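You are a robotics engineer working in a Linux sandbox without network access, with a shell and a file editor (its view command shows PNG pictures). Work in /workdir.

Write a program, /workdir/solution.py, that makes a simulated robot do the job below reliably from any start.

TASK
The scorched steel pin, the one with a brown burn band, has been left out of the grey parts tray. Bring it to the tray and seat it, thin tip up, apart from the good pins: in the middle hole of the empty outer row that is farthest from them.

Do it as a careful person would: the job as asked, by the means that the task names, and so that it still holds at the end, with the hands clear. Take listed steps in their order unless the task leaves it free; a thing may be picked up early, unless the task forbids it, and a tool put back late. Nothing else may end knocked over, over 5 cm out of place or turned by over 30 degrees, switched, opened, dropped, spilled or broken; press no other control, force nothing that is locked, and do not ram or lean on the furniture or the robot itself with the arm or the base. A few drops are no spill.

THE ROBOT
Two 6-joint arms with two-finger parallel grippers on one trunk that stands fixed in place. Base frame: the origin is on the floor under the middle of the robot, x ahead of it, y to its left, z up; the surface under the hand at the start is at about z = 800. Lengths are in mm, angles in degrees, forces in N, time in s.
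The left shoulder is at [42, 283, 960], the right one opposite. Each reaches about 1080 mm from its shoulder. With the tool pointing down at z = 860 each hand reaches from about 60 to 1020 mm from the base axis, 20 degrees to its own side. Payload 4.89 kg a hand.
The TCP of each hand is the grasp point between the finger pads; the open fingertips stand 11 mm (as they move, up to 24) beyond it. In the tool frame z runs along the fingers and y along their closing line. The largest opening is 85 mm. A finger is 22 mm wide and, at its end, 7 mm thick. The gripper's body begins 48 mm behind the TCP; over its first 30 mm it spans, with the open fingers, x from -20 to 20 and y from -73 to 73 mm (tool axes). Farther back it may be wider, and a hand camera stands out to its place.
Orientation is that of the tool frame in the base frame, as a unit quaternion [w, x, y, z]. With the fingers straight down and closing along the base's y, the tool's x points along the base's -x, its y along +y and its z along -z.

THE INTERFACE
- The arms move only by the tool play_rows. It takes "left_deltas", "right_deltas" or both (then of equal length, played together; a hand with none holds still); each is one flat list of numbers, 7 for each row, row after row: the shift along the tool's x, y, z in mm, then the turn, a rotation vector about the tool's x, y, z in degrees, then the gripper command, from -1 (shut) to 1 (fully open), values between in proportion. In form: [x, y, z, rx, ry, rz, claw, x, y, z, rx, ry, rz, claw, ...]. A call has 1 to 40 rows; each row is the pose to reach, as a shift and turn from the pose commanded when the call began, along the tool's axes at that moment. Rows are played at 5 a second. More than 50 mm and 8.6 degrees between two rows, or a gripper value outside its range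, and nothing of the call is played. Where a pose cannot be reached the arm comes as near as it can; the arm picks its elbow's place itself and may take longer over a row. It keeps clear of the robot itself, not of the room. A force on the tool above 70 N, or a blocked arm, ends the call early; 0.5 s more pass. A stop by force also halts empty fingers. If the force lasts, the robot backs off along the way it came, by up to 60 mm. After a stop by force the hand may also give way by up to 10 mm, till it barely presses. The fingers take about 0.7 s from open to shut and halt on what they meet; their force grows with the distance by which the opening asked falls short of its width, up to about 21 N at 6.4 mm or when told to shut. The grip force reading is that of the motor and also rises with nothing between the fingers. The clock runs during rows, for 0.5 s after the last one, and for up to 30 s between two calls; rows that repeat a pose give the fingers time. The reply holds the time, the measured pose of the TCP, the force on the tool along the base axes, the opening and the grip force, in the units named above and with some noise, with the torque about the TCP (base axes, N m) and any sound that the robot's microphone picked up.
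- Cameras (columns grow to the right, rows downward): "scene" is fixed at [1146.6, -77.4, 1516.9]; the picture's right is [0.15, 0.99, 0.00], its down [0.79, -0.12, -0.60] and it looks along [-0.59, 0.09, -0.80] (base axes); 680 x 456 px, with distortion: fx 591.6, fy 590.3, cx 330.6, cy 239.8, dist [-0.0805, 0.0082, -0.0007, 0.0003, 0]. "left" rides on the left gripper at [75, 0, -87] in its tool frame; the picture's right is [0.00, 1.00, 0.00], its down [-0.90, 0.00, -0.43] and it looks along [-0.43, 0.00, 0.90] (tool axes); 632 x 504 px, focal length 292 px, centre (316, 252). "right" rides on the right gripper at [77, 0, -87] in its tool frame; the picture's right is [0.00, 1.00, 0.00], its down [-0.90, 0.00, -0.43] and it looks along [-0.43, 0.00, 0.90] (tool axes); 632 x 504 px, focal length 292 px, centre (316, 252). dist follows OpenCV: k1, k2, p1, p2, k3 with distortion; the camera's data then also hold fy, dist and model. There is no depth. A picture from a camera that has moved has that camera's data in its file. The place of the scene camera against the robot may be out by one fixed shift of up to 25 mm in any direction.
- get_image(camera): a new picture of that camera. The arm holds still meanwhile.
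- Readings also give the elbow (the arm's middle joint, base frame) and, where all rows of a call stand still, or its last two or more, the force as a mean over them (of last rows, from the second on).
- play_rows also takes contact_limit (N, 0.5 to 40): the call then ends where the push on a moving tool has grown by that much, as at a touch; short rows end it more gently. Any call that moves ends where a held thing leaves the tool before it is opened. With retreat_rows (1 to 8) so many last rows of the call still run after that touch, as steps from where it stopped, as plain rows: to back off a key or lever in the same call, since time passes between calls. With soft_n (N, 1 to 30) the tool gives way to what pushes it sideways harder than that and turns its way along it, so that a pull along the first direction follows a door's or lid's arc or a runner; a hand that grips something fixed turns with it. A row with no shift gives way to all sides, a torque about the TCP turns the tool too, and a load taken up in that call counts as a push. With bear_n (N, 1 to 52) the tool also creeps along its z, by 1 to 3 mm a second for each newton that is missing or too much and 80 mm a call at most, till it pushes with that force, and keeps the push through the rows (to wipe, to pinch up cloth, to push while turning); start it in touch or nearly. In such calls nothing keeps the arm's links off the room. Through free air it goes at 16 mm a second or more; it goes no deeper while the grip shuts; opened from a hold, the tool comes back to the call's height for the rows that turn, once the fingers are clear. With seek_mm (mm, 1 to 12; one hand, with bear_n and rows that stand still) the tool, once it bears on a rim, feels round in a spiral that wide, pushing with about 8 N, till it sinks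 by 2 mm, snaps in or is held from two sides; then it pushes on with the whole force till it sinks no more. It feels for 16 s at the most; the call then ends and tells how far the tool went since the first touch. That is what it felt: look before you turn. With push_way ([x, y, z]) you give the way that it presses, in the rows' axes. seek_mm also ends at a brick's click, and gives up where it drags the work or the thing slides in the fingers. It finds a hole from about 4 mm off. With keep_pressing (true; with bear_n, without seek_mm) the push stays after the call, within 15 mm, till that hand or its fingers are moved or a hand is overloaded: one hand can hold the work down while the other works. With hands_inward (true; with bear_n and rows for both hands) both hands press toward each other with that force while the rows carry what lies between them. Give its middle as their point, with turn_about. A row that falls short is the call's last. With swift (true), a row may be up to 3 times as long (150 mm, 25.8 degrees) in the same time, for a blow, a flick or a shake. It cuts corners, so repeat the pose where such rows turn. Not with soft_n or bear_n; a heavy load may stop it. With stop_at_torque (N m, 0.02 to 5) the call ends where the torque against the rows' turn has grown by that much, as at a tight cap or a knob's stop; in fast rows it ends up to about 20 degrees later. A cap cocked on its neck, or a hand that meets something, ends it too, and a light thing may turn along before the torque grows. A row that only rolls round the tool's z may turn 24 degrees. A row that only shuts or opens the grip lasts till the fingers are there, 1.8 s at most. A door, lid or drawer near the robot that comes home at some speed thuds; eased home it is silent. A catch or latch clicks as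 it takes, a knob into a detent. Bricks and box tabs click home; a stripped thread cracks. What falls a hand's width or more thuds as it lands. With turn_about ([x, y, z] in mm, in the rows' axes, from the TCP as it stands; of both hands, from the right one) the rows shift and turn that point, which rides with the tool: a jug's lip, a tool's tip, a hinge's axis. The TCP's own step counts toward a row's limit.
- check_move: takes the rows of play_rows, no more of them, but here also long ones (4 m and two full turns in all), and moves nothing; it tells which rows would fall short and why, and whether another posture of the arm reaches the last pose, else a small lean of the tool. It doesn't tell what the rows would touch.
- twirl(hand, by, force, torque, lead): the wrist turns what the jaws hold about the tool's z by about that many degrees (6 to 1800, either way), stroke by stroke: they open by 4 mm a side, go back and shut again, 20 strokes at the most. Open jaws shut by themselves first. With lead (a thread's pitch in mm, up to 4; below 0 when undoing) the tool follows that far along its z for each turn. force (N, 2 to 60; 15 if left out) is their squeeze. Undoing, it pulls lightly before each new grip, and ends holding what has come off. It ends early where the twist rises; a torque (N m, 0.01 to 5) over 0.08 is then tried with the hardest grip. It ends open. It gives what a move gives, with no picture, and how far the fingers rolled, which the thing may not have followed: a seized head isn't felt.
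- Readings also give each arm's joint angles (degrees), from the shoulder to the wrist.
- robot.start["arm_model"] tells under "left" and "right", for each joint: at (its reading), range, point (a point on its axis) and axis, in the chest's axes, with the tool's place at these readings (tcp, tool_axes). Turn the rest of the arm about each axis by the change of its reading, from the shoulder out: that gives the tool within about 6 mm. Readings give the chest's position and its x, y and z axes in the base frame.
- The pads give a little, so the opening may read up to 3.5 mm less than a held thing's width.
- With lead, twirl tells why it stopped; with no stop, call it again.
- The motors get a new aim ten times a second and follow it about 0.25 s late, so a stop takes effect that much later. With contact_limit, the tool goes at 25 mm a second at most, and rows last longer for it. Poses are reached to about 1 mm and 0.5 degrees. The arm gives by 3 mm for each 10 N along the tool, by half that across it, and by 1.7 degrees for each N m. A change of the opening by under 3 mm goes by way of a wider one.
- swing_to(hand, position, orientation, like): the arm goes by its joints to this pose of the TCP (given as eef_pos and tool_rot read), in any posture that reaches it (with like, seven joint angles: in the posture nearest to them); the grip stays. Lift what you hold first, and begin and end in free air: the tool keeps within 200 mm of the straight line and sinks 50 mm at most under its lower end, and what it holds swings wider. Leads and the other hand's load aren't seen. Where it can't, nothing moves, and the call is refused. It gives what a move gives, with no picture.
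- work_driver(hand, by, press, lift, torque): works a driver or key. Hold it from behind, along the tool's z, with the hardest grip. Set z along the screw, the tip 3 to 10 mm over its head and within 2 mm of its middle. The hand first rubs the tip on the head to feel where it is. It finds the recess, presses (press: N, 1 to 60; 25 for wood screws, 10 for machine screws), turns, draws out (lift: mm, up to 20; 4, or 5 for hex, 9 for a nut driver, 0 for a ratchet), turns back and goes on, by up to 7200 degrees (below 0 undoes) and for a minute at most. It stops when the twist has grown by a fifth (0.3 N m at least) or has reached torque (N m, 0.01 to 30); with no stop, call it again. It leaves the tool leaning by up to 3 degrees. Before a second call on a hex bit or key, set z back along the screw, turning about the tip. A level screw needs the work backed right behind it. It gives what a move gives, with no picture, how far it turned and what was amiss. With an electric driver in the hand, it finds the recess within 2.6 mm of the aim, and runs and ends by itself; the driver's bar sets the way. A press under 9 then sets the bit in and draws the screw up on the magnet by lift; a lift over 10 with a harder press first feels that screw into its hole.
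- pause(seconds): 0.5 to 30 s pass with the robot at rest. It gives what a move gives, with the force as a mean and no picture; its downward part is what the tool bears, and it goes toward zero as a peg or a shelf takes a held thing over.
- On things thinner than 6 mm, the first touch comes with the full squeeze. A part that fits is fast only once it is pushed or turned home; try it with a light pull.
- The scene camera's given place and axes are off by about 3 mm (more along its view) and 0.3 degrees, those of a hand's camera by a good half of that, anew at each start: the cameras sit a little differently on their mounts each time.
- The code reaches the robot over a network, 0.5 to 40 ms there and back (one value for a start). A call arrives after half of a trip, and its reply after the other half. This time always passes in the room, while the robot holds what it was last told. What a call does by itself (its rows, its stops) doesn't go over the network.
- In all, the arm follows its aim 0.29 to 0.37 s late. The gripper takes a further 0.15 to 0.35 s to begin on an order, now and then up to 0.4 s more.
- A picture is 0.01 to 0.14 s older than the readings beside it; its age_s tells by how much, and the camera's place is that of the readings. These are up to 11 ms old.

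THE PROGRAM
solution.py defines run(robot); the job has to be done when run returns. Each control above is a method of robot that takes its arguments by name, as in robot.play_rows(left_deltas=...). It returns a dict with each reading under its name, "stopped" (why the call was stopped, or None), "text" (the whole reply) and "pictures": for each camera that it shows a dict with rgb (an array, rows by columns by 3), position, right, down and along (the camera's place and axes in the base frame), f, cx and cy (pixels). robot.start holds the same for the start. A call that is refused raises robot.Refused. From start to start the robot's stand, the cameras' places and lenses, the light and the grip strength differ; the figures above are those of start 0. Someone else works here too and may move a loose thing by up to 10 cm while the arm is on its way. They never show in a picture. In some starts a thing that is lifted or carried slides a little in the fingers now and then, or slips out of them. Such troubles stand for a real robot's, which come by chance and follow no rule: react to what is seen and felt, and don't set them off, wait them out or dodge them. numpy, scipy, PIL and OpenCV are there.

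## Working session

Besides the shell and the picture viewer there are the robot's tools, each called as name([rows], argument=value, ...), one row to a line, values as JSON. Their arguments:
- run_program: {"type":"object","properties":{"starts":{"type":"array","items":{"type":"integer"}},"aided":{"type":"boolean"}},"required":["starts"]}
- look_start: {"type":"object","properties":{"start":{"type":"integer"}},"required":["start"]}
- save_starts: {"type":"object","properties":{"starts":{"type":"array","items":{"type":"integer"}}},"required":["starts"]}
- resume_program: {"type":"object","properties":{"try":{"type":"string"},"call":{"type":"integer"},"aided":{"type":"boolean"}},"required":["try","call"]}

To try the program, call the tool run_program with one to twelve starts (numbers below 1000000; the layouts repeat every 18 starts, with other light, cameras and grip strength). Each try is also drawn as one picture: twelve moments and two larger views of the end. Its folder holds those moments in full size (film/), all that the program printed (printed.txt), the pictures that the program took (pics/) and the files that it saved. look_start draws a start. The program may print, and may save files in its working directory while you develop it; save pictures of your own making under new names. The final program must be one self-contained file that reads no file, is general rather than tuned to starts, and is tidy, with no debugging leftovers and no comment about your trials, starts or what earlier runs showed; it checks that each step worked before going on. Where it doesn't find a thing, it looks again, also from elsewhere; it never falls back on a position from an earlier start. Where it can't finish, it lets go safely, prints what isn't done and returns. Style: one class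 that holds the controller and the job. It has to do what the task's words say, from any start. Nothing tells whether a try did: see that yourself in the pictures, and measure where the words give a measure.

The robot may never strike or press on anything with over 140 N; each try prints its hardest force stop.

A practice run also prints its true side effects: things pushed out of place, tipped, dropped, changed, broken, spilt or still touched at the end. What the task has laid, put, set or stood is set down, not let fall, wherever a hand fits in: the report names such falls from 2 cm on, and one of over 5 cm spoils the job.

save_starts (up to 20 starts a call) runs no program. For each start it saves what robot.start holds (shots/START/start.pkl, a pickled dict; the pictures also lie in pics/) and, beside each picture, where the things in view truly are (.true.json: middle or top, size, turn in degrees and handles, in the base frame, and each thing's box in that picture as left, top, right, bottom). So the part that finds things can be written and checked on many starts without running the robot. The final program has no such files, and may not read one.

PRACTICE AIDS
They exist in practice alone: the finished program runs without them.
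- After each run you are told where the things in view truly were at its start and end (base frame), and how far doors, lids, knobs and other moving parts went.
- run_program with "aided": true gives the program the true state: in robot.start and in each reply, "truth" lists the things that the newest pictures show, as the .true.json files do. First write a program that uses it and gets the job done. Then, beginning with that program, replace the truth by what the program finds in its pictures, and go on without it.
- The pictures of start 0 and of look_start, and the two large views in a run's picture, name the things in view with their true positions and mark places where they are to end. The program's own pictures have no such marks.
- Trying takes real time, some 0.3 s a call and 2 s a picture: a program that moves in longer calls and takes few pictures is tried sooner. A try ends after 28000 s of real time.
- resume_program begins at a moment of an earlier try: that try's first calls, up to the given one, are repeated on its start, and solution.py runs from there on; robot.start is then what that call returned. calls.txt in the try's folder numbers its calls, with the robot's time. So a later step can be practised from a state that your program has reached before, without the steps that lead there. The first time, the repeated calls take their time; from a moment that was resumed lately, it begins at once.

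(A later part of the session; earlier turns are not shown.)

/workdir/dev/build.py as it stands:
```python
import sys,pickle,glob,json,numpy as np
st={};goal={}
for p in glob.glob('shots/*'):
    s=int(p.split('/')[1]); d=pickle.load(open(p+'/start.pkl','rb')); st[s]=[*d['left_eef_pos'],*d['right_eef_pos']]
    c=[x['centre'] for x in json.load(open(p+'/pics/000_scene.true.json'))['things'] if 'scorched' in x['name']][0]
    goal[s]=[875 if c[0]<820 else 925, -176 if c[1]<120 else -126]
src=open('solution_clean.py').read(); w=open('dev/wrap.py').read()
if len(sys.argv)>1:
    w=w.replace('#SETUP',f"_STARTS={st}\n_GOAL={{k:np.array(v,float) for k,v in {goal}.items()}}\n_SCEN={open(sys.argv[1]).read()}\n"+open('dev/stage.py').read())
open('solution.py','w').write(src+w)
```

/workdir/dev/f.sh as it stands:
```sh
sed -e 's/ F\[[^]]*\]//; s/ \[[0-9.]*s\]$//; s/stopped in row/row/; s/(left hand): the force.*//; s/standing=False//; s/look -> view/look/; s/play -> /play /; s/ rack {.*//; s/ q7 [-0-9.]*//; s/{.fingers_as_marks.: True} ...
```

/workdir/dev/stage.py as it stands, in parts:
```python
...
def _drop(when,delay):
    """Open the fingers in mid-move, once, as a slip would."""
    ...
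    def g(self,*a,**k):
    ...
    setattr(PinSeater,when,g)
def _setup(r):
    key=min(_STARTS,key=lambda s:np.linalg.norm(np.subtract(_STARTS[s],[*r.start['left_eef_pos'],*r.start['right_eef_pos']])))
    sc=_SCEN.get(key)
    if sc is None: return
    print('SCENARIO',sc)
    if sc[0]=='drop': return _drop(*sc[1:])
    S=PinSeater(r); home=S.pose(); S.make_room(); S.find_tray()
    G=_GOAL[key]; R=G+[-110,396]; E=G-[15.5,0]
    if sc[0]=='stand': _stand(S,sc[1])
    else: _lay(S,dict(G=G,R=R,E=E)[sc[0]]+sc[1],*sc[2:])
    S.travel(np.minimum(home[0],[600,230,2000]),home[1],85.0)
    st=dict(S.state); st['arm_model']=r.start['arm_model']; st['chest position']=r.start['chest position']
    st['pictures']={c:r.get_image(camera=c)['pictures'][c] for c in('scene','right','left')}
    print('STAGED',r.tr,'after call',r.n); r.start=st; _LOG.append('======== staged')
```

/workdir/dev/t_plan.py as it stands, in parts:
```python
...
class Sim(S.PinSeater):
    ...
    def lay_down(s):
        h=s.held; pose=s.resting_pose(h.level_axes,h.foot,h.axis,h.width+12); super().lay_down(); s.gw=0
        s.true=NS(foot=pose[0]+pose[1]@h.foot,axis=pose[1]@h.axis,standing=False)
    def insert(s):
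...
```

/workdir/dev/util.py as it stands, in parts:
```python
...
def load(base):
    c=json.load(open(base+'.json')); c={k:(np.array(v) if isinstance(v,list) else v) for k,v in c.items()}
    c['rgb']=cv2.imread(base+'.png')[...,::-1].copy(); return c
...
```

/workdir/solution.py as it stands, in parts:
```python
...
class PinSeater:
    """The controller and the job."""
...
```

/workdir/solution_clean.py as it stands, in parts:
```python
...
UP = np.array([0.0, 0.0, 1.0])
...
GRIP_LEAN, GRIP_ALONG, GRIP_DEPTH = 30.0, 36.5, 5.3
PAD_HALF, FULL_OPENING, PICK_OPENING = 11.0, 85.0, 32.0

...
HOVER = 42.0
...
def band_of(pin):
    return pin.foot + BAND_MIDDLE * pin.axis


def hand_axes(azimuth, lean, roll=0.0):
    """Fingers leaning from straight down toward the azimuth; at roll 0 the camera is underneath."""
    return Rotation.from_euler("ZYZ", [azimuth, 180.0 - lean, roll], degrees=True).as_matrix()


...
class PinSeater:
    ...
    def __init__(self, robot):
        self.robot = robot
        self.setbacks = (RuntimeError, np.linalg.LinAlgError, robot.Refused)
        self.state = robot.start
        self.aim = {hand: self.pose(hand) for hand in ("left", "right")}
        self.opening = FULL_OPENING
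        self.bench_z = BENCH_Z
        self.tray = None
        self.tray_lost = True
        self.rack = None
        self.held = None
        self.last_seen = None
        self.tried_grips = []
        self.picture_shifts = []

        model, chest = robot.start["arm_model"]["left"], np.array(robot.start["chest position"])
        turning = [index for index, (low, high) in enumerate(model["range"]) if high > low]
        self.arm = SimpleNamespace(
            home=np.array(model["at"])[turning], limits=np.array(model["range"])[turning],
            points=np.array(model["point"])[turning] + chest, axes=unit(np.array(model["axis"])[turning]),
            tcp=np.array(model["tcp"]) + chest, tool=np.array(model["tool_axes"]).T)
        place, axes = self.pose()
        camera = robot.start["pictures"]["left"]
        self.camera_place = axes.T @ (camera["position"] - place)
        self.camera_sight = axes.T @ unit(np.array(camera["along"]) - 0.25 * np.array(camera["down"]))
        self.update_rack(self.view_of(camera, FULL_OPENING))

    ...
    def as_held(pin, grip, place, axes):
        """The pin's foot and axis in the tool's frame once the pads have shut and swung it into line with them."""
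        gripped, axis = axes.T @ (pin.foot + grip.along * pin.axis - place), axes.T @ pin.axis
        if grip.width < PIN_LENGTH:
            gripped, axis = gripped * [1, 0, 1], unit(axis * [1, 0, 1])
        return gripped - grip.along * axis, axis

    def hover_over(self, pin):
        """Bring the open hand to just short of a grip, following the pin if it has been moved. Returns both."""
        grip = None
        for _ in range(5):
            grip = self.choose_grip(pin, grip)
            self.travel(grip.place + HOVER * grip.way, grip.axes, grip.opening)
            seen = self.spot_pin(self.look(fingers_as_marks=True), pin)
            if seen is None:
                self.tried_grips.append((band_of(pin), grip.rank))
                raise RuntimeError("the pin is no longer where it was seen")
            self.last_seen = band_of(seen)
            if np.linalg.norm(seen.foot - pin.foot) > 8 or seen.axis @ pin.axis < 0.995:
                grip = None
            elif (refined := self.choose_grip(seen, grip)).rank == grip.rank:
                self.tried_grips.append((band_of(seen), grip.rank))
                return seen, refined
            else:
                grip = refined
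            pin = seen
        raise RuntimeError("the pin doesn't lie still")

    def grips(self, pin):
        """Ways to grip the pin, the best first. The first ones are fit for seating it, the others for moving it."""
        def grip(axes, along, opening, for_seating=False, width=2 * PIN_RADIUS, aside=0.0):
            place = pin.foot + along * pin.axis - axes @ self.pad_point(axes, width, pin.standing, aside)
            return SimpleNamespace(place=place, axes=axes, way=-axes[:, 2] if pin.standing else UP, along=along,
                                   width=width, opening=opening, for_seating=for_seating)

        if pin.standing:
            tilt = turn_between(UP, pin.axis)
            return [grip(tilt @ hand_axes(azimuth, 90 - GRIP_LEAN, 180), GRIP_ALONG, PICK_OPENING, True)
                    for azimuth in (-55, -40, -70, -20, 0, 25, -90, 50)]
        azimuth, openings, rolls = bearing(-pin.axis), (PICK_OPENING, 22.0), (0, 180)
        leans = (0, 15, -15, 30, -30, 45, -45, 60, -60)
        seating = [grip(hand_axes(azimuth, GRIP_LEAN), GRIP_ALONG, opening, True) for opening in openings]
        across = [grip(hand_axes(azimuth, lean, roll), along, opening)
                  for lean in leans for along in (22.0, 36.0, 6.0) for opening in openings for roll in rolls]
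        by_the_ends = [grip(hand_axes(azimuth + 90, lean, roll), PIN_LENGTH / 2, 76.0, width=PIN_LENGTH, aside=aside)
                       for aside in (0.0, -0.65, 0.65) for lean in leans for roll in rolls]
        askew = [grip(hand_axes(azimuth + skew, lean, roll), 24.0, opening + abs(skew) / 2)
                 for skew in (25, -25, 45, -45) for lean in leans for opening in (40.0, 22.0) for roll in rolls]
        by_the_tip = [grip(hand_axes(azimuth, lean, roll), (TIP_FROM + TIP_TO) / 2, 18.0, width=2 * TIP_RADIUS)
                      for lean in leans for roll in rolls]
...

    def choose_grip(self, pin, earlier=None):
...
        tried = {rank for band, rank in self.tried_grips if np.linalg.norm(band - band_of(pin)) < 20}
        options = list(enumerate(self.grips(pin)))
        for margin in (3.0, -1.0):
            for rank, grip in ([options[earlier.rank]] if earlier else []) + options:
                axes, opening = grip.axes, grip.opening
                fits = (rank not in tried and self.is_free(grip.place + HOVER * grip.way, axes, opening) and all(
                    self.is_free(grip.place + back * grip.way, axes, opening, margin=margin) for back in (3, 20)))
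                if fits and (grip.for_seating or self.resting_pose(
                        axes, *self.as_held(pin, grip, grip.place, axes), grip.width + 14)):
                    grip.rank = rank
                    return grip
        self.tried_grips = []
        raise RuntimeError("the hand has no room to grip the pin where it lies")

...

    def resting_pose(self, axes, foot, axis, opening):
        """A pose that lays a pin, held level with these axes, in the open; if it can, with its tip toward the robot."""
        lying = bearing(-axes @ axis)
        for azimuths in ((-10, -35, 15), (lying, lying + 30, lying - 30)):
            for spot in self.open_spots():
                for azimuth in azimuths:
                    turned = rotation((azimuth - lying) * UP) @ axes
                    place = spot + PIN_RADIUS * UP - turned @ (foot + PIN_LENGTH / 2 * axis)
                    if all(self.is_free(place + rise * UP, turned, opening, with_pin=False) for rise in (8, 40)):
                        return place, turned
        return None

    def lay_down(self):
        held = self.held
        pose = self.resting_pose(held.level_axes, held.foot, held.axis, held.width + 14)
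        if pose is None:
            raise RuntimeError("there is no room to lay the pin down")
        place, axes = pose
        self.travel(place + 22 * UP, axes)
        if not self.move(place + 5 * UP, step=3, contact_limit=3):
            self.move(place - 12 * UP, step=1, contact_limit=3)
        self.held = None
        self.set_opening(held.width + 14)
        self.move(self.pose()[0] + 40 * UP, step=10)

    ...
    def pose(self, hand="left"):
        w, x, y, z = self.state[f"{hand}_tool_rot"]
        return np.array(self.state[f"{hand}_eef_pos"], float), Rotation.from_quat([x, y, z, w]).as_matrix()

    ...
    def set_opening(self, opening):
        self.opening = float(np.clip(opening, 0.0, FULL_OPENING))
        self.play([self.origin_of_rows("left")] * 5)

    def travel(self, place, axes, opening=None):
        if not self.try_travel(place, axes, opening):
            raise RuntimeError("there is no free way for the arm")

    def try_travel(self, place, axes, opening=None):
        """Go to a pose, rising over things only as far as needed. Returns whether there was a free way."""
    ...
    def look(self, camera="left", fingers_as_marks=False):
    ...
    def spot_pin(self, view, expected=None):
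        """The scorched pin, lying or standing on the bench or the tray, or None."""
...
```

```bash
cd /workdir && python3 - <<'E'
p='solution_clean.py'
s=open(p).read()
def rep(a,b):
    global s
    assert s.count(a)==1,(a,s.count(a))
    s=s.replace(a,b)
rep('''        askew = [grip(hand_axes(azimuth + skew, lean, roll), 24.0, opening + abs(skew) / 2)
                 for skew in (25, -25, 45, -45) for lean in leans for opening in (40.0, 22.0) for roll in rolls]
''','''        askew = [grip(hand_axes(azimuth + skew, lean, roll), along, opening + abs(skew) / 2)
                 for along, opening in ((24.0, 40.0), (24.0, 22.0), (38.0, 32.0), (9.0, 32.0))
                 for skew in (25, -25, 45, -45) for lean in leans for roll in rolls]
''')
rep('''            self.travel(grip.place + HOVER * grip.way, grip.axes, grip.opening)
            seen = self.spot_pin(self.look(fingers_as_marks=True), pin)
            if seen is None:
                self.tried_grips.append((band_of(pin), grip.rank))
                raise RuntimeError("the pin is no longer where it was seen")
''','''            reached = self.try_travel(grip.place + HOVER * grip.way, grip.axes, grip.opening)
            seen = self.spot_pin(self.look(fingers_as_marks=True), pin) if reached else None
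            if seen is None:
                self.tried_grips.append((band_of(pin), grip.rank))
                raise RuntimeError("the pin is no longer where it was seen" if reached else "no way leads to the pin")
''')
rep('''                if fits and (grip.for_seating or self.resting_pose(
                        axes, *self.as_held(pin, grip, grip.place, axes), grip.width + 14)):
''','''                if fits and (grip.for_seating or any(self.resting_poses(
                        axes, *self.as_held(pin, grip, grip.place, axes), grip.width + RELEASE_GAP))):
''')
rep('''    def resting_pose(self, axes, foot, axis, opening):
        """A pose that lays a pin, held level with these axes, in the open; if it can, with its tip toward the robot."""
''','''    def resting_poses(self, axes, foot, axis, opening):
        """Poses that lay a pin, held level with these axes, in the open; first those with its tip toward the robot."""
''')
rep('''                        return place, turned
        return None
''','''                        yield place, turned
''')
rep('''        pose = self.resting_pose(held.level_axes, held.foot, held.axis, held.width + 14)
        if pose is None:
            raise RuntimeError("there is no room to lay the pin down")
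        place, axes = pose
        self.travel(place + 22 * UP, axes)
''','''        for place, axes in self.resting_poses(held.level_axes, held.foot, held.axis, held.width + RELEASE_GAP):
            if self.try_travel(place + 22 * UP, axes):
                break
        else:
            raise RuntimeError("there is no room to lay the pin down")
''')
rep("self.set_opening(held.width + 14)","self.set_opening(held.width + RELEASE_GAP)")
rep("PAD_HALF, FULL_OPENING, PICK_OPENING = 11.0, 85.0, 32.0","\n# The fingers: half a pad's width, their openings, and by how much they open to let go of a lying pin.\nPAD_HALF, FULL_OPENING, PICK_OPENING, RELEASE_GAP = 11.0, 85.0, 32.0, 14.0")
open(p,'w').write(s)
p='dev/t_plan.py'
s=open(p).read()
rep('''        h=s.held; pose=s.resting_pose(h.level_axes,h.foot,h.axis,h.width+12); super().lay_down(); s.gw=0
        s.true=NS(foot=pose[0]+pose[1]@h.foot,axis=pose[1]@h.axis,standing=False)''','''        h=s.held; super().lay_down(); s.gw=0; pose=s.pose(); f=pose[0]+pose[1]@h.foot; f[2]=806
        s.true=NS(foot=f,axis=pose[1]@h.axis,standing=False)''')
open(p,'w').write(s)
E
awk 'length > 120 {print FILENAME": "FNR": "length}' solution_clean.py
cat > dev/scen2.txt <<'E'
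{200:('put',(28,1),13,839.),202:('put',(20,-8),-82,839.),205:('put',(-46,5),-145,800.),201:('put',(-36,29),-134,800.),204:('put',(-38,-39),36,800.),208:('put',(39,10),60,839.)}
E
python3 - <<'E'
import pickle,glob,json
for s in range(200,219):
    c=[x['centre'] for x in json.load(open(f'/workdir/shots/{s}/pics/000_scene.true.json'))['things'] if 'scorched' in x['name']][0]; print(s,c,end='; ')
E
```

```text
200 [848.0, 150.0, 806.0]; 201 [798.0, 150.0, 806.0]; 202 [848.0, 100.0, 806.0]; 203 [847.0, 150.0, 806.0]; 204 [798.0, 150.0, 806.0]; 205 [848.0, 100.0, 806.0]; 206 [848.0, 150.0, 806.0]; 207 [798.0, 150.0, 806.0]; 208 [848.0, 100.0, 806.0]; 209 [848.0, 150.0, 806.0]; 210 [798.0, 150.0, 806.0]; 211 [848.0, 100.0, 806.0]; 212 [848.0, 150.0, 806.0]; 213 [847.0, 150.0, 806.0]; 214 [847.0, 150.0, 806.0]; 215 [848.0, 150.0, 806.0]; 216 [798.0, 150.0, 806.0]; 217 [848.0, 100.0, 806.0]; 218 [848.0, 150.0, 806.0]; 
```

```bash
cd /workdir && python3 - <<'E'
p='dev/stage.py'
s=open(p).read()
s=s.replace('''def _setup(r):''','''def _force(skew,lean,along,opening=None,roll=None):
    real=PinSeater.grips; lay=PinSeater.lay_down
    def grips(self,p):
        return [g for g in real(self,p) if g.width==12 and abs(abs(g.axes[:,1]@p.axis)-np.sin(np.radians(skew)))<.02 and g.along==along
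                and abs(-g.axes[2,2]-np.cos(np.radians(lean)))<.02 and (opening is None or abs(g.opening-opening)<1) and (roll is None or (g.axes[2,0]>0)==(roll==180))]
    def lay_down(self): PinSeater.grips=real; return lay(self)
    PinSeater.grips=grips; PinSeater.lay_down=lay_down
def _setup(r):
    sc=_setup0(r)
    if sc: _force(*sc)
def _setup0(r):''')
s=s.replace('''    if sc[0]=='drop': return _drop(*sc[1:])
''','''    if sc[0]=='drop': return _drop(*sc[1:])
    then=None
    if sc[0]=='force':
        then=sc[1]; sc=sc[2:]
        if not sc: return then
''')
s=s.rstrip()+"\n    return then\n"
open(p,'w').write(s)
E
cat > dev/scen2.txt <<'E'
{200:('force',(45,15,24.)),201:('force',(25,45,9.)),202:('force',(45,45,38.)),
204:('force',(45,60,24.,44.5),'G',(15,60),170,'across',839.),207:('force',(45,45,9.),'G',(25,40),-10,'across',839.),
215:('drop','insert',0.8),217:('drop','insert',0.7),211:('drop','insert',0.85)}
E
python3 dev/build.py dev/scen2.txt && tail -25 solution.py | head -5
```

```text
    key=min(_STARTS,key=lambda s:np.linalg.norm(np.subtract(_STARTS[s],[*r.start['left_eef_pos'],*r.start['right_eef_pos']])))
    sc=_SCEN.get(key)
    if sc is None: return
    print('SCENARIO',sc)
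    if sc[0]=='drop': return _drop(*sc[1:])
```

run_program(starts=[200,201,202,204,207,215,217,211], aided=true)

```text
start 200: the program ran to its end; ended at 114 s after 59 calls; force stops 0; side effects: none; picture: runs/017_start200/film.png
truly, at the start (base frame, mm): scorched pin middle [848.0, 150.0, 806.0], turned -90.0 degrees; tray front row centre hole top [925.0, -126.0, 823.0], turned -89.0 degrees; pin rack middle [815.0, 270.0, 812.0], turned -90.0 degrees; sponge middle [470.0, -590.0, 816.0]
truly, at the end (base frame, mm): scorched pin middle [926.0, -126.0, 855.0], turned -51.0 degrees; tray front row centre hole top [925.0, -126.0, 823.0], turned -89.0 degrees; parts tray middle [1052.0, -119.0, 820.0], turned -89.0 degrees; pin rack middle [815.0, 270.0, 812.0], turned -90.0 degrees; steel pin middle [1115.0, -62.0, 855.0], turned 78.0 degrees; steel pin middle [1115.0, -82.0, 855.0], turned 115.0 degrees; steel pin middle [1115.0, -42.0, 855.0], turned 41.0 degrees; steel pin middle [1116.0, -103.0, 855.0], turned 152.0 degrees; steel pin middle [1114.0, -21.0, 855.0], turned 4.0 degrees; steel pin middle [1116.0, -123.0, 855.0], turned -171.0 degrees; steel pin middle [1117.0, -143.0, 855.0], turned -134.0 degrees; sponge middle [470.0, -590.0, 816.0]; steel pin middle [1147.0, -61.0, 855.0], turned 68.0 degrees; steel pin middle [1147.0, -82.0, 855.0], turned 105.0 degrees; steel pin middle [1147.0, -41.0, 855.0], turned 31.0 degrees; steel pin middle [1148.0, -102.0, 855.0], turned 142.0 degrees
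SCENARIO ('force', (45, 15, 24.0))
Setback: the pin slipped out of the fingers
Setback: the pin slipped out of the fingers
The scorched pin is seated, tip up, in the middle of the outer row.

start 201: the program ran to its end; ended at 95 s after 48 calls; force stops 0; side effects: none; picture: runs/017_start201/film.png
truly, at the start (base frame, mm): scorched pin middle [798.0, 150.0, 806.0], turned -90.0 degrees; tray front row centre hole top [875.0, -126.0, 823.0], turned -89.0 degrees; pin rack middle [765.0, 270.0, 812.0], turned -90.0 degrees
truly, at the end (base frame, mm): scorched pin middle [876.0, -125.0, 855.0], turned -7.0 degrees; tray front row centre hole top [875.0, -126.0, 823.0], turned -89.0 degrees; parts tray middle [1002.0, -119.0, 820.0], turned -89.0 degrees; steel pin middle [1065.0, -62.0, 855.0], turned 78.0 degrees; steel pin middle [1065.0, -82.0, 855.0], turned 115.0 degrees; steel pin middle [1065.0, -42.0, 855.0], turned 41.0 degrees; steel pin middle [1066.0, -103.0, 855.0], turned 152.0 degrees; steel pin middle [1064.0, -21.0, 855.0], turned 4.0 degrees; steel pin middle [1066.0, -123.0, 855.0], turned -171.0 degrees; steel pin middle [1067.0, -143.0, 855.0], turned -134.0 degrees; steel pin middle [1097.0, -61.0, 855.0], turned 68.0 degrees; steel pin middle [1097.0, -82.0, 855.0], turned 105.0 degrees; steel pin middle [1098.0, -102.0, 855.0], turned 142.0 degrees; steel pin middle [1098.0, -122.0, 855.0], turned 179.0 degrees; steel pin middle [1098.0, -143.0, 855.0], turned -144.0 degrees; pin rack middle [765.0, 270.0, 812.0], turned -90.0 degrees
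SCENARIO ('force', (25, 45, 9.0))
The scorched pin is seated, tip up, in the middle of the outer row.

start 202: the program ran to its end; ended at 92 s after 44 calls; force stops 0; side effects: none; picture: runs/017_start202/film.png
truly, at the start (base frame, mm): scorched pin middle [848.0, 100.0, 806.0], turned -90.0 degrees; tray front row centre hole top [925.0, -176.0, 823.0], turned -89.0 degrees; pin rack middle [815.0, 220.0, 812.0], turned -90.0 degrees
truly, at the end (base frame, mm): scorched pin middle [925.0, -176.0, 855.0], turned 52.0 degrees; tray front row centre hole top [925.0, -176.0, 823.0], turned -89.0 degrees; parts tray middle [1052.0, -169.0, 820.0], turned -89.0 degrees; pin rack middle [815.0, 220.0, 812.0], turned -90.0 degrees; steel pin middle [1115.0, -112.0, 855.0], turned 78.0 degrees; steel pin middle [1115.0, -132.0, 855.0], turned 115.0 degrees; steel pin middle [1115.0, -92.0, 855.0], turned 41.0 degrees; steel pin middle [1116.0, -153.0, 855.0], turned 152.0 degrees; steel pin middle [1114.0, -71.0, 855.0], turned 4.0 degrees; steel pin middle [1116.0, -173.0, 855.0], turned -171.0 degrees; steel pin middle [1116.0, -193.0, 855.0], turned -134.0 degrees; steel pin middle [1147.0, -111.0, 855.0], turned 68.0 degrees; steel pin middle [1147.0, -132.0, 855.0], turned 105.0 degrees; steel pin middle [1147.0, -91.0, 855.0], turned 31.0 degrees; steel pin middle [1148.0, -152.0, 855.0], turned 142.0 degrees; steel pin middle [1146.0, -71.0, 855.0], turned -6.0 degrees
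SCENARIO ('force', (45, 45, 38.0))
The scorched pin is seated, tip up, in the middle of the outer row.

start 204: the program ran to its end; ended at 295 s after 101 calls; force stops 0; side effects: none; picture: runs/017_start204/film.png
truly, at the start (base frame, mm): scorched pin middle [798.0, 150.0, 806.0], turned -90.0 degrees; tray front row centre hole top [875.0, -126.0, 823.0], turned -89.0 degrees; pin rack middle [765.0, 270.0, 812.0], turned -90.0 degrees
truly, at the end (base frame, mm): scorched pin middle [875.0, -127.0, 855.0], turned -89.0 degrees; tray front row centre hole top [875.0, -126.0, 823.0], turned -89.0 degrees; parts tray middle [1002.0, -119.0, 820.0], turned -89.0 degrees; steel pin middle [1065.0, -62.0, 855.0], turned 78.0 degrees; steel pin middle [1065.0, -82.0, 855.0], turned 115.0 degrees; steel pin middle [1065.0, -42.0, 855.0], turned 41.0 degrees; steel pin middle [1066.0, -103.0, 855.0], turned 152.0 degrees; steel pin middle [1064.0, -21.0, 855.0], turned 4.0 degrees; steel pin middle [1066.0, -123.0, 855.0], turned -171.0 degrees; steel pin middle [1067.0, -143.0, 855.0], turned -134.0 degrees; steel pin middle [1097.0, -61.0, 855.0], turned 68.0 degrees; steel pin middle [1097.0, -82.0, 855.0], turned 105.0 degrees; steel pin middle [1097.0, -41.0, 855.0], turned 31.0 degrees; steel pin middle [1098.0, -102.0, 855.0], turned 142.0 degrees; steel pin middle [1096.0, -21.0, 855.0], turned -6.0 degrees; steel pin middle [1098.0, -122.0, 855.0], turned 179.0 degrees
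SCENARIO ('force', (45, 60, 24.0, 44.5), 'G', (15, 60), 170, 'across', 839.0)
staging: the pin is no longer where it was seen
staging: there is no free way for the arm
STAGED TRUE [891.0, -66.0, 846.0] 80.0 90 after call 52
The scorched pin is seated, tip up, in the middle of the outer row.

start 207: the program ran to its end; ended at 202 s after 76 calls; force stops 0; side effects: none; picture: runs/017_start207/film.png
truly, at the start (base frame, mm): scorched pin middle [798.0, 150.0, 806.0], turned -90.0 degrees; tray front row centre hole top [875.0, -126.0, 823.0], turned -89.0 degrees; pin rack middle [765.0, 270.0, 812.0], turned -90.0 degrees
truly, at the end (base frame, mm): scorched pin middle [875.0, -126.0, 855.0], turned 37.0 degrees; tray front row centre hole top [875.0, -126.0, 823.0], turned -89.0 degrees; parts tray middle [1002.0, -119.0, 820.0], turned -89.0 degrees; steel pin middle [1065.0, -62.0, 855.0], turned 78.0 degrees; steel pin middle [1065.0, -82.0, 855.0], turned 115.0 degrees; steel pin middle [1065.0, -42.0, 855.0], turned 41.0 degrees; steel pin middle [1066.0, -103.0, 855.0], turned 152.0 degrees; steel pin middle [1064.0, -21.0, 855.0], turned 4.0 degrees; steel pin middle [1066.0, -123.0, 855.0], turned -171.0 degrees; steel pin middle [1067.0, -143.0, 855.0], turned -134.0 degrees; steel pin middle [1097.0, -61.0, 855.0], turned 68.0 degrees; steel pin middle [1097.0, -82.0, 855.0], turned 105.0 degrees; steel pin middle [1097.0, -41.0, 855.0], turned 31.0 degrees; steel pin middle [1098.0, -102.0, 855.0], turned 142.0 degrees; steel pin middle [1096.0, -21.0, 855.0], turned -6.0 degrees; steel pin middle [1098.0, -122.0, 855.0], turned 179.0 degrees
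truly, parts that move: spray bottle trigger turns from 0 (shut) to 20 (open) degrees: -0 at the start, -0 to -0 on the way, -0 at the end
SCENARIO ('force', (45, 45, 9.0), 'G', (25, 40), -10, 'across', 839.0)
STAGED TRUE [899.0, -87.0, 846.0] 80.0 90 after call 25
The scorched pin is seated, tip up, in the middle of the outer row.

start 215: the program ran to its end; ended at 245 s after 114 calls; force stops 0; side effects: none; picture: runs/017_start215/film.png
truly, at the start (base frame, mm): scorched pin middle [848.0, 150.0, 806.0], turned -90.0 degrees; tray front row centre hole top [925.0, -126.0, 823.0], turned -89.0 degrees; pin rack middle [815.0, 270.0, 812.0], turned -90.0 degrees
truly, at the end (base frame, mm): scorched pin middle [926.0, -127.0, 855.0], turned -52.0 degrees; tray front row centre hole top [925.0, -126.0, 823.0], turned -89.0 degrees; parts tray middle [1052.0, -119.0, 820.0], turned -89.0 degrees; pin rack middle [815.0, 270.0, 812.0], turned -90.0 degrees; steel pin middle [1115.0, -62.0, 855.0], turned 78.0 degrees; steel pin middle [1115.0, -82.0, 855.0], turned 115.0 degrees; steel pin middle [1115.0, -42.0, 855.0], turned 41.0 degrees; steel pin middle [1116.0, -103.0, 855.0], turned 152.0 degrees; steel pin middle [1116.0, -123.0, 855.0], turned -171.0 degrees; steel pin middle [1117.0, -143.0, 855.0], turned -134.0 degrees; steel pin middle [1147.0, -61.0, 855.0], turned 68.0 degrees; steel pin middle [1147.0, -82.0, 855.0], turned 105.0 degrees; steel pin middle [1148.0, -102.0, 855.0], turned 142.0 degrees; steel pin middle [1148.0, -122.0, 855.0], turned 179.0 degrees; steel pin middle [1148.0, -143.0, 855.0], turned -144.0 degrees; steel pin middle [1149.0, -163.0, 855.0], turned -107.0 degrees
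SCENARIO ('drop', 'insert', 0.8)
Setback: the pin slipped out of the fingers
Setback: the pin slipped out of the fingers
Setback: the pin slipped out of the fingers
The scorched pin is seated, tip up, in the middle of the outer row.

start 217: the program ran to its end; ended at 180 s after 79 calls; force stops 0; side effects: none; picture: runs/017_start217/film.png
truly, at the start (base frame, mm): scorched pin middle [848.0, 100.0, 806.0], turned -90.0 degrees; tray front row centre hole top [925.0, -176.0, 823.0], turned -89.0 degrees; pin rack middle [815.0, 220.0, 812.0], turned -90.0 degrees
truly, at the end (base frame, mm): scorched pin middle [925.0, -177.0, 855.0], turned 128.0 degrees; tray front row centre hole top [925.0, -176.0, 823.0], turned -89.0 degrees; parts tray middle [1052.0, -169.0, 820.0], turned -89.0 degrees; pin rack middle [815.0, 220.0, 812.0], turned -90.0 degrees; steel pin middle [1115.0, -112.0, 855.0], turned 78.0 degrees; steel pin middle [1115.0, -132.0, 855.0], turned 115.0 degrees; steel pin middle [1115.0, -92.0, 855.0], turned 41.0 degrees; steel pin middle [1116.0, -153.0, 855.0], turned 152.0 degrees; steel pin middle [1114.0, -71.0, 855.0], turned 4.0 degrees; steel pin middle [1116.0, -173.0, 855.0], turned -171.0 degrees; steel pin middle [1116.0, -193.0, 855.0], turned -134.0 degrees; steel pin middle [1147.0, -111.0, 855.0], turned 68.0 degrees; steel pin middle [1147.0, -132.0, 855.0], turned 105.0 degrees; steel pin middle [1148.0, -152.0, 855.0], turned 142.0 degrees; steel pin middle [1148.0, -172.0, 855.0], turned 179.0 degrees; steel pin middle [1146.0, -50.0, 855.0], turned -43.0 degrees
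SCENARIO ('drop', 'insert', 0.7)
Setback: the pin slipped out of the fingers
Setback: the pin doesn't show between the fingers
The scorched pin is seated, tip up, in the middle of the outer row.

start 211: the program ran to its end; ended at 124 s after 64 calls; force stops 0; side effects: none; picture: runs/017_start211/film.png
truly, at the start (base frame, mm): scorched pin middle [848.0, 100.0, 806.0], turned -90.0 degrees; tray front row centre hole top [925.0, -176.0, 823.0], turned -89.0 degrees; pin rack middle [815.0, 220.0, 812.0], turned -90.0 degrees
truly, at the end (base frame, mm): scorched pin middle [925.0, -176.0, 855.0], turned 64.0 degrees; tray front row centre hole top [925.0, -176.0, 823.0], turned -89.0 degrees; parts tray middle [1052.0, -169.0, 820.0], turned -89.0 degrees; pin rack middle [815.0, 220.0, 812.0], turned -90.0 degrees; steel pin middle [1115.0, -112.0, 855.0], turned 78.0 degrees; steel pin middle [1115.0, -92.0, 855.0], turned 41.0 degrees; steel pin middle [1115.0, -132.0, 855.0], turned 115.0 degrees; steel pin middle [1114.0, -71.0, 855.0], turned 4.0 degrees; steel pin middle [1116.0, -153.0, 855.0], turned 152.0 degrees; steel pin middle [1116.0, -173.0, 855.0], turned -171.0 degrees; steel pin middle [1116.0, -193.0, 855.0], turned -134.0 degrees; steel pin middle [1147.0, -111.0, 855.0], turned 68.0 degrees; steel pin middle [1147.0, -91.0, 855.0], turned 31.0 degrees; steel pin middle [1147.0, -132.0, 855.0], turned 105.0 degrees; steel pin middle [1146.0, -71.0, 855.0], turned -6.0 degrees; steel pin middle [1148.0, -152.0, 855.0], turned 142.0 degrees
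SCENARIO ('drop', 'insert', 0.85)
Setback: the pin has slid too far in the fingers
The scorched pin is seated, tip up, in the middle of the outer row.
```

```bash
cd /workdir && for s in 200 201 202 204 207 215 217 211; do echo == $s; awk '/======== staged/{buf=""} {buf=buf"\n"$0} END{print buf}' runs/017_start$s/log.txt | grep -E "choose_grip|close_in|!!|lay_down|rows=5 \{\} .* w(1[0-9]|6[0-9]|[0-9])\.|look.*TRUE" | sh dev/f.sh | sed -e 's/shifts=.*TRUE/TRUE/; s/place=//; s/for_seating/fs/' | awk '/ look /{k=$0; sub(/.*TRUE/,"",k); if(k==last) next; last=k} /choose_grip/{r=$NF" "$(NF-1); if(r==lr) next; lr=r} {print}' | head -22 | cut -c1-130; done
```

```text
== 200
7.1 look () {} n=4 w=85.2 TRUE [848.0, 150.0, 806.0] -90.0 90
11.5 choose_grip -> {[853.6,146.9,827.0] along=24.00 width=12.00 opening=62.50 fs=False rank=0} 
27.5 close_in -> {foot=[878.9,148.1,806.7] axis=[-1.0,-0.0,0.0] match=0.68831813 } 
30.2 play False n=15 rows=5 {} at [852.0, 144.8, 828.1] w11.6 
31.9 play False n=16 rows=5 {} at [852.7, 145.7, 852.9] w11.6 
35.4 play !! the pin slipped out of the fingers
35.4 lay_down !! the pin slipped out of the fingers
41.2 look () {} n=21 w=85.4 TRUE [821.0, 108.0, 806.0] -98.0 90
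41.2 choose_grip -> {[812.6,109.6,827.3] along=36.50 width=12.00 opening=32.00 fs=True rank=0} 
54.8 close_in -> {foot=[851.9,103.8,806.1] axis=[-0.99,0.14,0.0] match=0.7596439 } 
56.8 play False n=29 rows=5 {} at [810.8, 109.8, 827.6] w12.2 
58.5 play !! the pin slipped out of the fingers
65.5 look () {} n=34 w=85.1 TRUE [819.0, 101.0, 806.0] -99.0 90
82.7 close_in -> {foot=[849.3,96.3,805.9] axis=[-0.99,0.16,0.0] match=0.7302319 } 
85.0 play False n=45 rows=5 {} at [806.6, 102.7, 826.7] w12.0 
86.6 play False n=46 rows=5 {} at [806.5, 103.0, 851.8] w12.0 
92.7 look () {} n=48 w=12.0 TRUE [823.0, -69.0, 845.0] -51.0 1
96.2 look () {} n=50 w=12.0 TRUE [925.0, -129.0, 879.0] -50.0 1
99.6 look () {} n=53 w=12.0 TRUE [926.0, -127.0, 875.0] -51.0 1
111.0 look () {} n=58 w=31.7 TRUE [926.0, -126.0, 855.0] -51.0 0
== 201
7.7 look () {} n=4 w=85.3 TRUE [798.0, 150.0, 806.0] -90.0 90
12.0 choose_grip -> {[812.3,147.0,825.7] along=9.00 width=12.00 opening=44.50 fs=False rank=0} 
28.9 close_in -> {foot=[828.1,149.4,805.8] axis=[-1.0,-0.02,0.0] match=0.8798152 } 
31.1 play False n=16 rows=5 {} at [810.6, 145.8, 825.2] w11.8 
32.8 play False n=17 rows=5 {} at [810.6, 145.8, 850.3] w11.8 
43.1 lay_down -> None 
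46.9 look () {} n=24 w=85.2 TRUE [770.0, 103.0, 806.0] -99.0 90
46.9 choose_grip -> {[762.0,105.0,827.3] along=36.50 width=12.00 opening=32.00 fs=True rank=0} 
64.5 close_in -> {foot=[800.5,98.3,806.1] axis=[-0.99,0.16,0.0] match=0.826537 } 
66.8 play False n=35 rows=5 {} at [759.9, 105.5, 826.9] w11.4 
68.5 play False n=36 rows=5 {} at [759.5, 105.6, 851.5] w11.4 
74.6 look () {} n=38 w=11.4 TRUE [770.0, -66.0, 847.0] -8.0 1
78.5 look () {} n=40 w=11.4 TRUE [878.0, -127.0, 881.0] -7.0 0
80.8 look () {} n=42 w=11.4 TRUE [876.0, -126.0, 876.0] -7.0 0
92.3 look () {} n=47 w=31.9 TRUE [876.0, -125.0, 855.0] -7.0 0
== 202
7.5 look () {} n=4 w=85.4 TRUE [848.0, 100.0, 806.0] -90.0 90
11.3 choose_grip -> {[834.7,91.1,825.7] along=38.00 width=12.00 opening=54.50 fs=False rank=0} 
27.1 close_in -> {foot=[877.9,99.0,806.2] axis=[-1.0,-0.04,0.0] match=0.8847107 } 
29.5 play False n=15 rows=5 {} at [834.0, 90.5, 826.8] w11.9 
31.2 play False n=16 rows=5 {} at [833.1, 91.1, 851.3] w11.4 
42.6 lay_down -> None 
46.6 look () {} n=23 w=84.9 TRUE [822.0, 54.0, 806.0] -110.0 90
46.6 choose_grip -> {[814.4,59.0,827.3] along=36.50 width=12.00 opening=32.00 fs=True rank=0} 
62.5 close_in -> {foot=[851.5,44.0,806.0] axis=[-0.94,0.33,0.0] match=0.7890905 } 
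64.8 play False n=33 rows=5 {} at [812.5, 57.6, 827.5] w12.0 
66.5 play False n=34 rows=5 {} at [812.5, 57.5, 852.5] w12.0 
73.0 look () {} n=36 w=12.0 TRUE [819.0, -121.0, 847.0] 52.0 1
76.9 look () {} n=38 w=12.0 TRUE [925.0, -176.0, 882.0] 52.0 0
89.5 look () {} n=43 w=31.7 TRUE [925.0, -176.0, 855.0] 52.0 0
== 204
191.9 look () {} n=56 w=85.5 TRUE [891.0, -66.0, 846.0] 80.0 90
196.5 choose_grip -> {[889.3,-76.6,863.2] along=24.00 width=12.00 opening=44.50 fs=False rank=1} 
218.4 close_in -> {foot=[920.4,-72.4,846.1] axis=[-0.98,0.18,-0.0] match=0.7138815 } 
220.6 play False n=69 rows=5 {} at [887.1, -74.8, 863.0] w11.7 
222.2 play False n=70 rows=5 {} at [887.2, -74.9, 887.6] w11.7 
242.0 lay_down -> None 
248.4 look () {} n=78 w=85.0 TRUE [775.0, 102.0, 806.0] 56.0 90
248.4 choose_grip -> {[767.6,105.7,827.3] along=36.50 width=12.00 opening=32.00 fs=True rank=0} 
263.4 close_in -> {foot=[800.9,85.1,806.0] axis=[-0.83,0.56,0.0] match=0.75821376 } 
265.6 play False n=88 rows=5 {} at [765.7, 108.3, 827.4] w11.7 
267.2 play False n=89 rows=5 {} at [765.7, 108.3, 853.4] w11.7 
274.3 look () {} n=91 w=11.7 TRUE [770.0, -70.0, 845.0] -89.0 0
278.1 look () {} n=93 w=11.7 TRUE [873.0, -126.0, 885.0] -89.0 1
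280.4 look () {} n=95 w=11.7 TRUE [874.0, -127.0, 880.0] -89.0 1
292.4 look () {} n=100 w=32.0 TRUE [875.0, -127.0, 855.0] -89.0 0
== 207
96.5 look () {} n=29 w=85.0 TRUE [899.0, -87.0, 846.0] 80.0 90
101.2 choose_grip -> {[866.3,-87.0,864.1] along=9.00 width=12.00 opening=54.50 fs=False rank=2} 
123.0 close_in -> {foot=[868.3,-81.2,846.2] axis=[0.98,-0.18,0.0] match=0.8403293 } 
125.2 play False n=41 rows=5 {} at [869.2, -87.5, 866.6] w11.8 
126.8 play False n=42 rows=5 {} at [868.4, -86.0, 890.3] w11.8 
139.0 lay_down -> None 
145.0 look () {} n=49 w=85.3 TRUE [767.0, 110.0, 806.0] 124.0 90
145.0 choose_grip -> {[772.9,115.1,827.3] along=36.50 width=12.00 opening=32.00 fs=True rank=0} 
164.7 close_in -> {foot=[741.9,92.5,806.2] axis=[0.83,0.56,-0.0] match=0.66735125 } 
166.7 play False n=60 rows=5 {} at [776.6, 115.9, 827.2] w11.5 
168.3 play False n=61 rows=5 {} at [776.5, 115.5, 851.3] w11.5 
180.1 look () {} n=64 w=11.5 TRUE [767.0, -66.0, 845.0] 37.0 0
184.0 look () {} n=66 w=11.5 TRUE [875.0, -128.0, 883.0] 38.0 1
188.2 look () {} n=70 w=11.5 TRUE [876.0, -125.0, 878.0] 38.0 0
199.6 look () {} n=75 w=31.4 TRUE [875.0, -126.0, 855.0] 37.0 0
== 215
7.0 look () {} n=4 w=85.0 TRUE [848.0, 150.0, 806.0] -90.0 90
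11.1 choose_grip -> {[836.4,148.8,827.3] along=36.50 width=12.00 opening=32.00 fs=True rank=0} 
27.9 close_in -> {foot=[879.0,149.7,806.0] axis=[-1.0,-0.0,-0.0] match=0.8567341 } 
30.0 play False n=17 rows=5 {} at [836.8, 149.9, 826.8] w11.8 
31.6 play !! the pin slipped out of the fingers
38.6 look () {} n=22 w=85.2 TRUE [850.0, 145.0, 806.0] -89.0 90
53.2 close_in -> {foot=[881.1,145.7,806.2] axis=[-1.0,-0.02,0.0] match=0.82203597 } 
55.5 play False n=31 rows=5 {} at [839.0, 145.0, 827.7] w11.7 
57.1 play False n=32 rows=5 {} at [838.9, 144.9, 852.8] w11.7 
59.8 play !! the pin slipped out of the fingers
59.8 turn_upright !! the pin slipped out of the fingers
67.0 look () {} n=37 w=85.2 TRUE [847.0, 101.0, 806.0] -71.0 90
83.8 close_in -> {foot=[876.9,111.1,806.1] axis=[-0.95,-0.32,0.0] match=0.8338964 } 
86.1 play False n=48 rows=5 {} at [837.2, 97.9, 826.9] w11.9 
87.7 play False n=49 rows=5 {} at [836.9, 97.8, 852.4] w11.9 
93.0 look () {} n=51 w=11.5 TRUE [819.0, -68.0, 846.0] -55.0 2
98.2 play !! the pin slipped out of the fingers
98.2 insert !! the pin slipped out of the fingers
107.7 look () {} n=56 w=85.0 TRUE [949.0, -137.0, 846.0] 79.0 90
116.4 choose_grip -> {[930.5,-133.8,865.6] along=22.00 width=12.00 opening=32.00 fs=False rank=74} 
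139.9 close_in -> {foot=[915.6,-131.1,846.0] axis=[0.98,-0.19,0.0] match=0.80210835 } 
142.2 play False n=69 rows=5 {} at [927.9, -133.9, 865.4] w12.0 
== 217
7.4 look () {} n=4 w=85.2 TRUE [848.0, 100.0, 806.0] -90.0 90
11.2 choose_grip -> {[837.9,97.8,827.3] along=36.50 width=12.00 opening=32.00 fs=True rank=0} 
26.6 close_in -> {foot=[878.1,100.3,806.2] axis=[-1.0,-0.01,0.0] match=0.7828675 } 
28.9 play False n=15 rows=5 {} at [836.2, 99.9, 827.0] w11.9 
30.5 play False n=16 rows=5 {} at [837.1, 99.0, 852.1] w11.9 
36.3 look () {} n=18 w=11.9 TRUE [818.0, -120.0, 846.0] 26.0 1
41.6 play !! the pin slipped out of the fingers
41.6 insert !! the pin slipped out of the fingers
52.4 look () {} n=23 w=85.3 TRUE [877.0, -173.0, 806.0] 102.0 90
56.4 choose_grip -> {[863.5,-175.4,825.7] along=36.00 width=12.00 opening=32.00 fs=False rank=66} 
70.5 close_in !! the pin doesn't show between the fingers
76.5 choose_grip -> {[863.4,-175.0,825.7] along=36.00 width=12.00 opening=32.00 fs=False rank=67} 
99.6 close_in -> {foot=[909.0,-167.0,806.2] axis=[-0.98,-0.21,0.0] match=0.8263906 } 
101.8 play False n=45 rows=5 {} at [865.0, -176.5, 825.4] w12.1 
105.6 play False n=47 rows=5 {} at [846.4, -170.6, 850.8] w12.1 
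127.2 lay_down -> None 
133.5 look () {} n=56 w=85.3 TRUE [817.0, 56.0, 806.0] 56.0 90
133.5 choose_grip -> {[808.6,62.4,827.3] along=36.50 width=12.00 opening=32.00 fs=True rank=0} 
148.5 close_in -> {foot=[842.2,39.9,806.1] axis=[-0.84,0.55,0.0] match=0.7019446 } 
150.7 play False n=66 rows=5 {} at [807.5, 62.4, 827.6] w11.6 
152.4 play False n=67 rows=5 {} at [806.9, 63.4, 853.2] w11.6 
159.7 look () {} n=69 w=11.6 TRUE [819.0, -120.0, 844.0] 128.0 1
== 211
7.0 look () {} n=4 w=85.0 TRUE [848.0, 100.0, 806.0] -90.0 90
12.1 choose_grip -> {[834.7,98.5,827.3] along=36.50 width=12.00 opening=32.00 fs=True rank=0} 
31.1 close_in -> {foot=[878.2,99.8,806.3] axis=[-1.0,-0.01,-0.0] match=0.8341253 } 
33.2 play False n=19 rows=5 {} at [836.4, 99.3, 828.2] w12.1 
34.8 play False n=20 rows=5 {} at [836.4, 99.6, 852.7] w12.1 
40.7 look () {} n=22 w=12.1 TRUE [815.0, -119.0, 846.0] 26.0 1
43.9 look () {} n=24 w=12.1 TRUE [857.0, -178.0, 883.0] 26.0 1
48.7 play !! the pin has slid too far in the fingers
48.7 insert !! the pin has slid too far in the fingers
50.4 play False n=26 rows=5 {} at [915.8, -154.9, 915.8] w4.7 
63.4 play False n=30 rows=5 {} at [788.0, 64.1, 828.6] w18.6 
65.1 play False n=31 rows=5 {} at [787.6, 64.8, 869.1] w18.6 
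65.1 lay_down -> None 
68.2 look () {} n=33 w=85.4 TRUE [824.0, 61.0, 806.0] -101.0 90
86.3 close_in -> {foot=[854.2,55.9,806.3] axis=[-0.98,0.18,-0.0] match=0.783889 } 
88.8 play False n=45 rows=5 {} at [813.9, 63.9, 828.0] w12.1 
90.4 play False n=46 rows=5 {} at [812.8, 62.7, 853.9] w12.1 
96.8 look () {} n=48 w=12.1 TRUE [819.0, -115.0, 845.0] 64.0 1
100.0 look () {} n=50 w=12.1 TRUE [859.0, -179.0, 885.0] 65.0 1
102.9 look () {} n=52 w=12.1 TRUE [929.0, -173.0, 881.0] 65.0 1
107.3 look () {} n=56 w=12.1 TRUE [925.0, -174.0, 879.0] 65.0 1
109.5 look () {} n=58 w=12.1 TRUE [925.0, -175.0, 879.0] 65.0 1
```

```bash
cd /workdir && sed -i 's/self.setbacks = (RuntimeError, np.linalg.LinAlgError, robot.Refused)/self.setbacks = (RuntimeError, ValueError, robot.Refused)/' solution_clean.py && cp solution_clean.py solution.py && diff dev/clean_v14.py solution.py; awk 'length > 120' solution.py | wc -l; grep -nE "open\(|truth|pickle|json|import os|TODO|debug" solution.py; python3 -m py_compile solution.py && md5sum solution.py
```

```text
37c37,39
< PAD_HALF, FULL_OPENING, PICK_OPENING = 11.0, 85.0, 32.0
---
> 
> # The fingers: half a pad's width, their openings, and by how much they open to let go of a lying pin.
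> PAD_HALF, FULL_OPENING, PICK_OPENING, RELEASE_GAP = 11.0, 85.0, 32.0, 14.0
110c112
<         self.setbacks = (RuntimeError, np.linalg.LinAlgError, robot.Refused)
---
>         self.setbacks = (RuntimeError, ValueError, robot.Refused)
124c126
<         self.turning = [index for index, (low, high) in enumerate(model["range"]) if high > low]
---
>         turning = [index for index, (low, high) in enumerate(model["range"]) if high > low]
126,127c128,129
<             home=np.array(model["at"])[self.turning], limits=np.array(model["range"])[self.turning],
<             points=np.array(model["point"])[self.turning] + chest, axes=unit(np.array(model["axis"])[self.turning]),
---
>             home=np.array(model["at"])[turning], limits=np.array(model["range"])[turning],
>             points=np.array(model["point"])[turning] + chest, axes=unit(np.array(model["axis"])[turning]),
187a190
>             pin = None
189c192
<                 pin = self.spot_pin(self.look()) if self.go_look_at(place, distance) else None
---
>                 pin = self.spot_pin(self.look(), pin) if self.go_look_at(place, distance) else None
238,240c241
<         foot, axis = axes.T @ (pin.foot - place), axes.T @ pin.axis
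<         if grip.width < PIN_LENGTH:
<             foot, axis = foot * [1, 0, 1], unit(axis * [1, 0, 1])
---
>         foot, axis = self.as_held(pin, grip, place, axes)
245c246
<             self.slide_clear(pin)
---
>             self.slide_clear()
248a250,257
>     @staticmethod
>     def as_held(pin, grip, place, axes):
>         """The pin's foot and axis in the tool's frame once the pads have shut and swung it into line with them."""
>         gripped, axis = axes.T @ (pin.foot + grip.along * pin.axis - place), axes.T @ pin.axis
>         if grip.width < PIN_LENGTH:
>             gripped, axis = gripped * [1, 0, 1], unit(axis * [1, 0, 1])
>         return gripped - grip.along * axis, axis
> 
254,255c263,264
<             self.travel(grip.place + HOVER * grip.way, grip.axes, grip.opening)
<             seen = self.spot_pin(self.look(fingers_as_marks=True), pin)
---
>             reached = self.try_travel(grip.place + HOVER * grip.way, grip.axes, grip.opening)
>             seen = self.spot_pin(self.look(fingers_as_marks=True), pin) if reached else None
258c267
<                 raise RuntimeError("the pin is no longer where it was seen")
---
>                 raise RuntimeError("the pin is no longer where it was seen" if reached else "no way leads to the pin")
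287a297,299
>         askew = [grip(hand_axes(azimuth + skew, lean, roll), along, opening + abs(skew) / 2)
>                  for along, opening in ((24.0, 40.0), (24.0, 22.0), (38.0, 32.0), (9.0, 32.0))
>                  for skew in (25, -25, 45, -45) for lean in leans for roll in rolls]
290c302
<         return seating + across + by_the_ends + by_the_tip
---
>         return seating + across + by_the_ends + askew + by_the_tip
293c305
<         """The best grip with room for the hand that hasn't been tried here in vain; the earlier one if it still fits."""
---
>         """The best grip that has room and hasn't been tried here in vain; the earlier one if it still fits."""
301,302c313,314
<                 if fits and (grip.for_seating or self.resting_pose(
<                         axes, axes.T @ (pin.foot - grip.place), axes.T @ pin.axis, opening)):
---
>                 if fits and (grip.for_seating or any(self.resting_poses(
>                         axes, *self.as_held(pin, grip, grip.place, axes), grip.width + RELEASE_GAP))):
310c322
<         """The point of the pads, in the tool's frame, that meets the pin's axis; their lowest corner clears the bench."""
---
>         """The pads' point (tool frame) that meets the pin's axis, such that their lowest corner clears the bench."""
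337c349
<     def slide_clear(self, pin):
---
>     def slide_clear(self):
338a351
>         pin = self.held_pin()
358,359c371,372
<     def resting_pose(self, axes, foot, axis, opening):
<         """A pose that lays a pin, held level with these axes, in the open; if it can, with its tip toward the robot."""
---
>     def resting_poses(self, axes, foot, axis, opening):
>         """Poses that lay a pin, held level with these axes, in the open; first those with its tip toward the robot."""
367,368c380
<                         return place, turned
<         return None
---
>                         yield place, turned
372,373c384,387
<         pose = self.resting_pose(held.level_axes, held.foot, held.axis, held.width + 12)
<         if pose is None:
---
>         for place, axes in self.resting_poses(held.level_axes, held.foot, held.axis, held.width + RELEASE_GAP):
>             if self.try_travel(place + 22 * UP, axes):
>                 break
>         else:
375,376d388
<         place, axes = pose
<         self.travel(place + 22 * UP, axes)
380c392
<         self.set_opening(held.width + 14)
---
>         self.set_opening(held.width + RELEASE_GAP)
475c487
<             if np.linalg.norm((pin.foot - self.tray.origin)[:2]) < 0.7 and pin.axis[2] > np.cos(np.radians(1.5)):
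---
>             if np.linalg.norm((pin.foot - self.tray.origin)[:2]) < 1.0 and pin.axis[2] > np.cos(np.radians(1.5)):
477c489
<             self.settle(*self.upright_pose(self.tray.origin + 7 * UP, azimuth), 0.6)
---
>             self.settle(*self.upright_pose(self.tray.origin + 7 * UP, azimuth), 0.9)
597c609
<         """Go to a pose by a way that keeps clear of things, rising over them only as far as it must, if there is one."""
---
>         """Go to a pose, rising over things only as far as needed. Returns whether there was a free way."""
925,926c937,938
<         for guess in guesses + ([self.best_pose_near(view, expected)] if expected else []):
<             pin = self.refit_pin(view, guess)
---
>         for guess in guesses + ([expected] if expected else []):
>             pin = self.refit_pin(view, self.best_pose_near(view, guess))
928,929c940,943
<             if likeness > 0.3 and pin.match + 0.5 * likeness > best_score:
<                 best, best_score = pin, pin.match + 0.5 * likeness
---
>             cocked = np.linalg.norm(pin.axis[:2]) if pin.standing else 0.0
>             score = pin.match + 0.5 * likeness - 0.3 * cocked
>             if likeness > 0.3 and score > best_score:
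>                 best, best_score = pin, score
951c965,966
<             holes = self.hole_at(self.tray, grid_of(range(self.tray.first_filled_row), np.arange(COLUMNS) - COLUMNS // 2))
---
>             empty_cells = grid_of(range(self.tray.first_filled_row), np.arange(COLUMNS) - COLUMNS // 2)
>             holes = self.hole_at(self.tray, empty_cells) - 2 * CHAMFER * UP
953c968
<             holes = holes[np.linalg.norm((holes[:, None] - bands)[..., :2], axis=2).min(axis=1) < 20] - 2 * CHAMFER * UP
---
>             holes = holes[np.linalg.norm((holes[:, None] - bands)[..., :2], axis=2).min(axis=1) < 20]
0
8e85817cd1ac39ca28e2276f191dfc5e  solution.py
```

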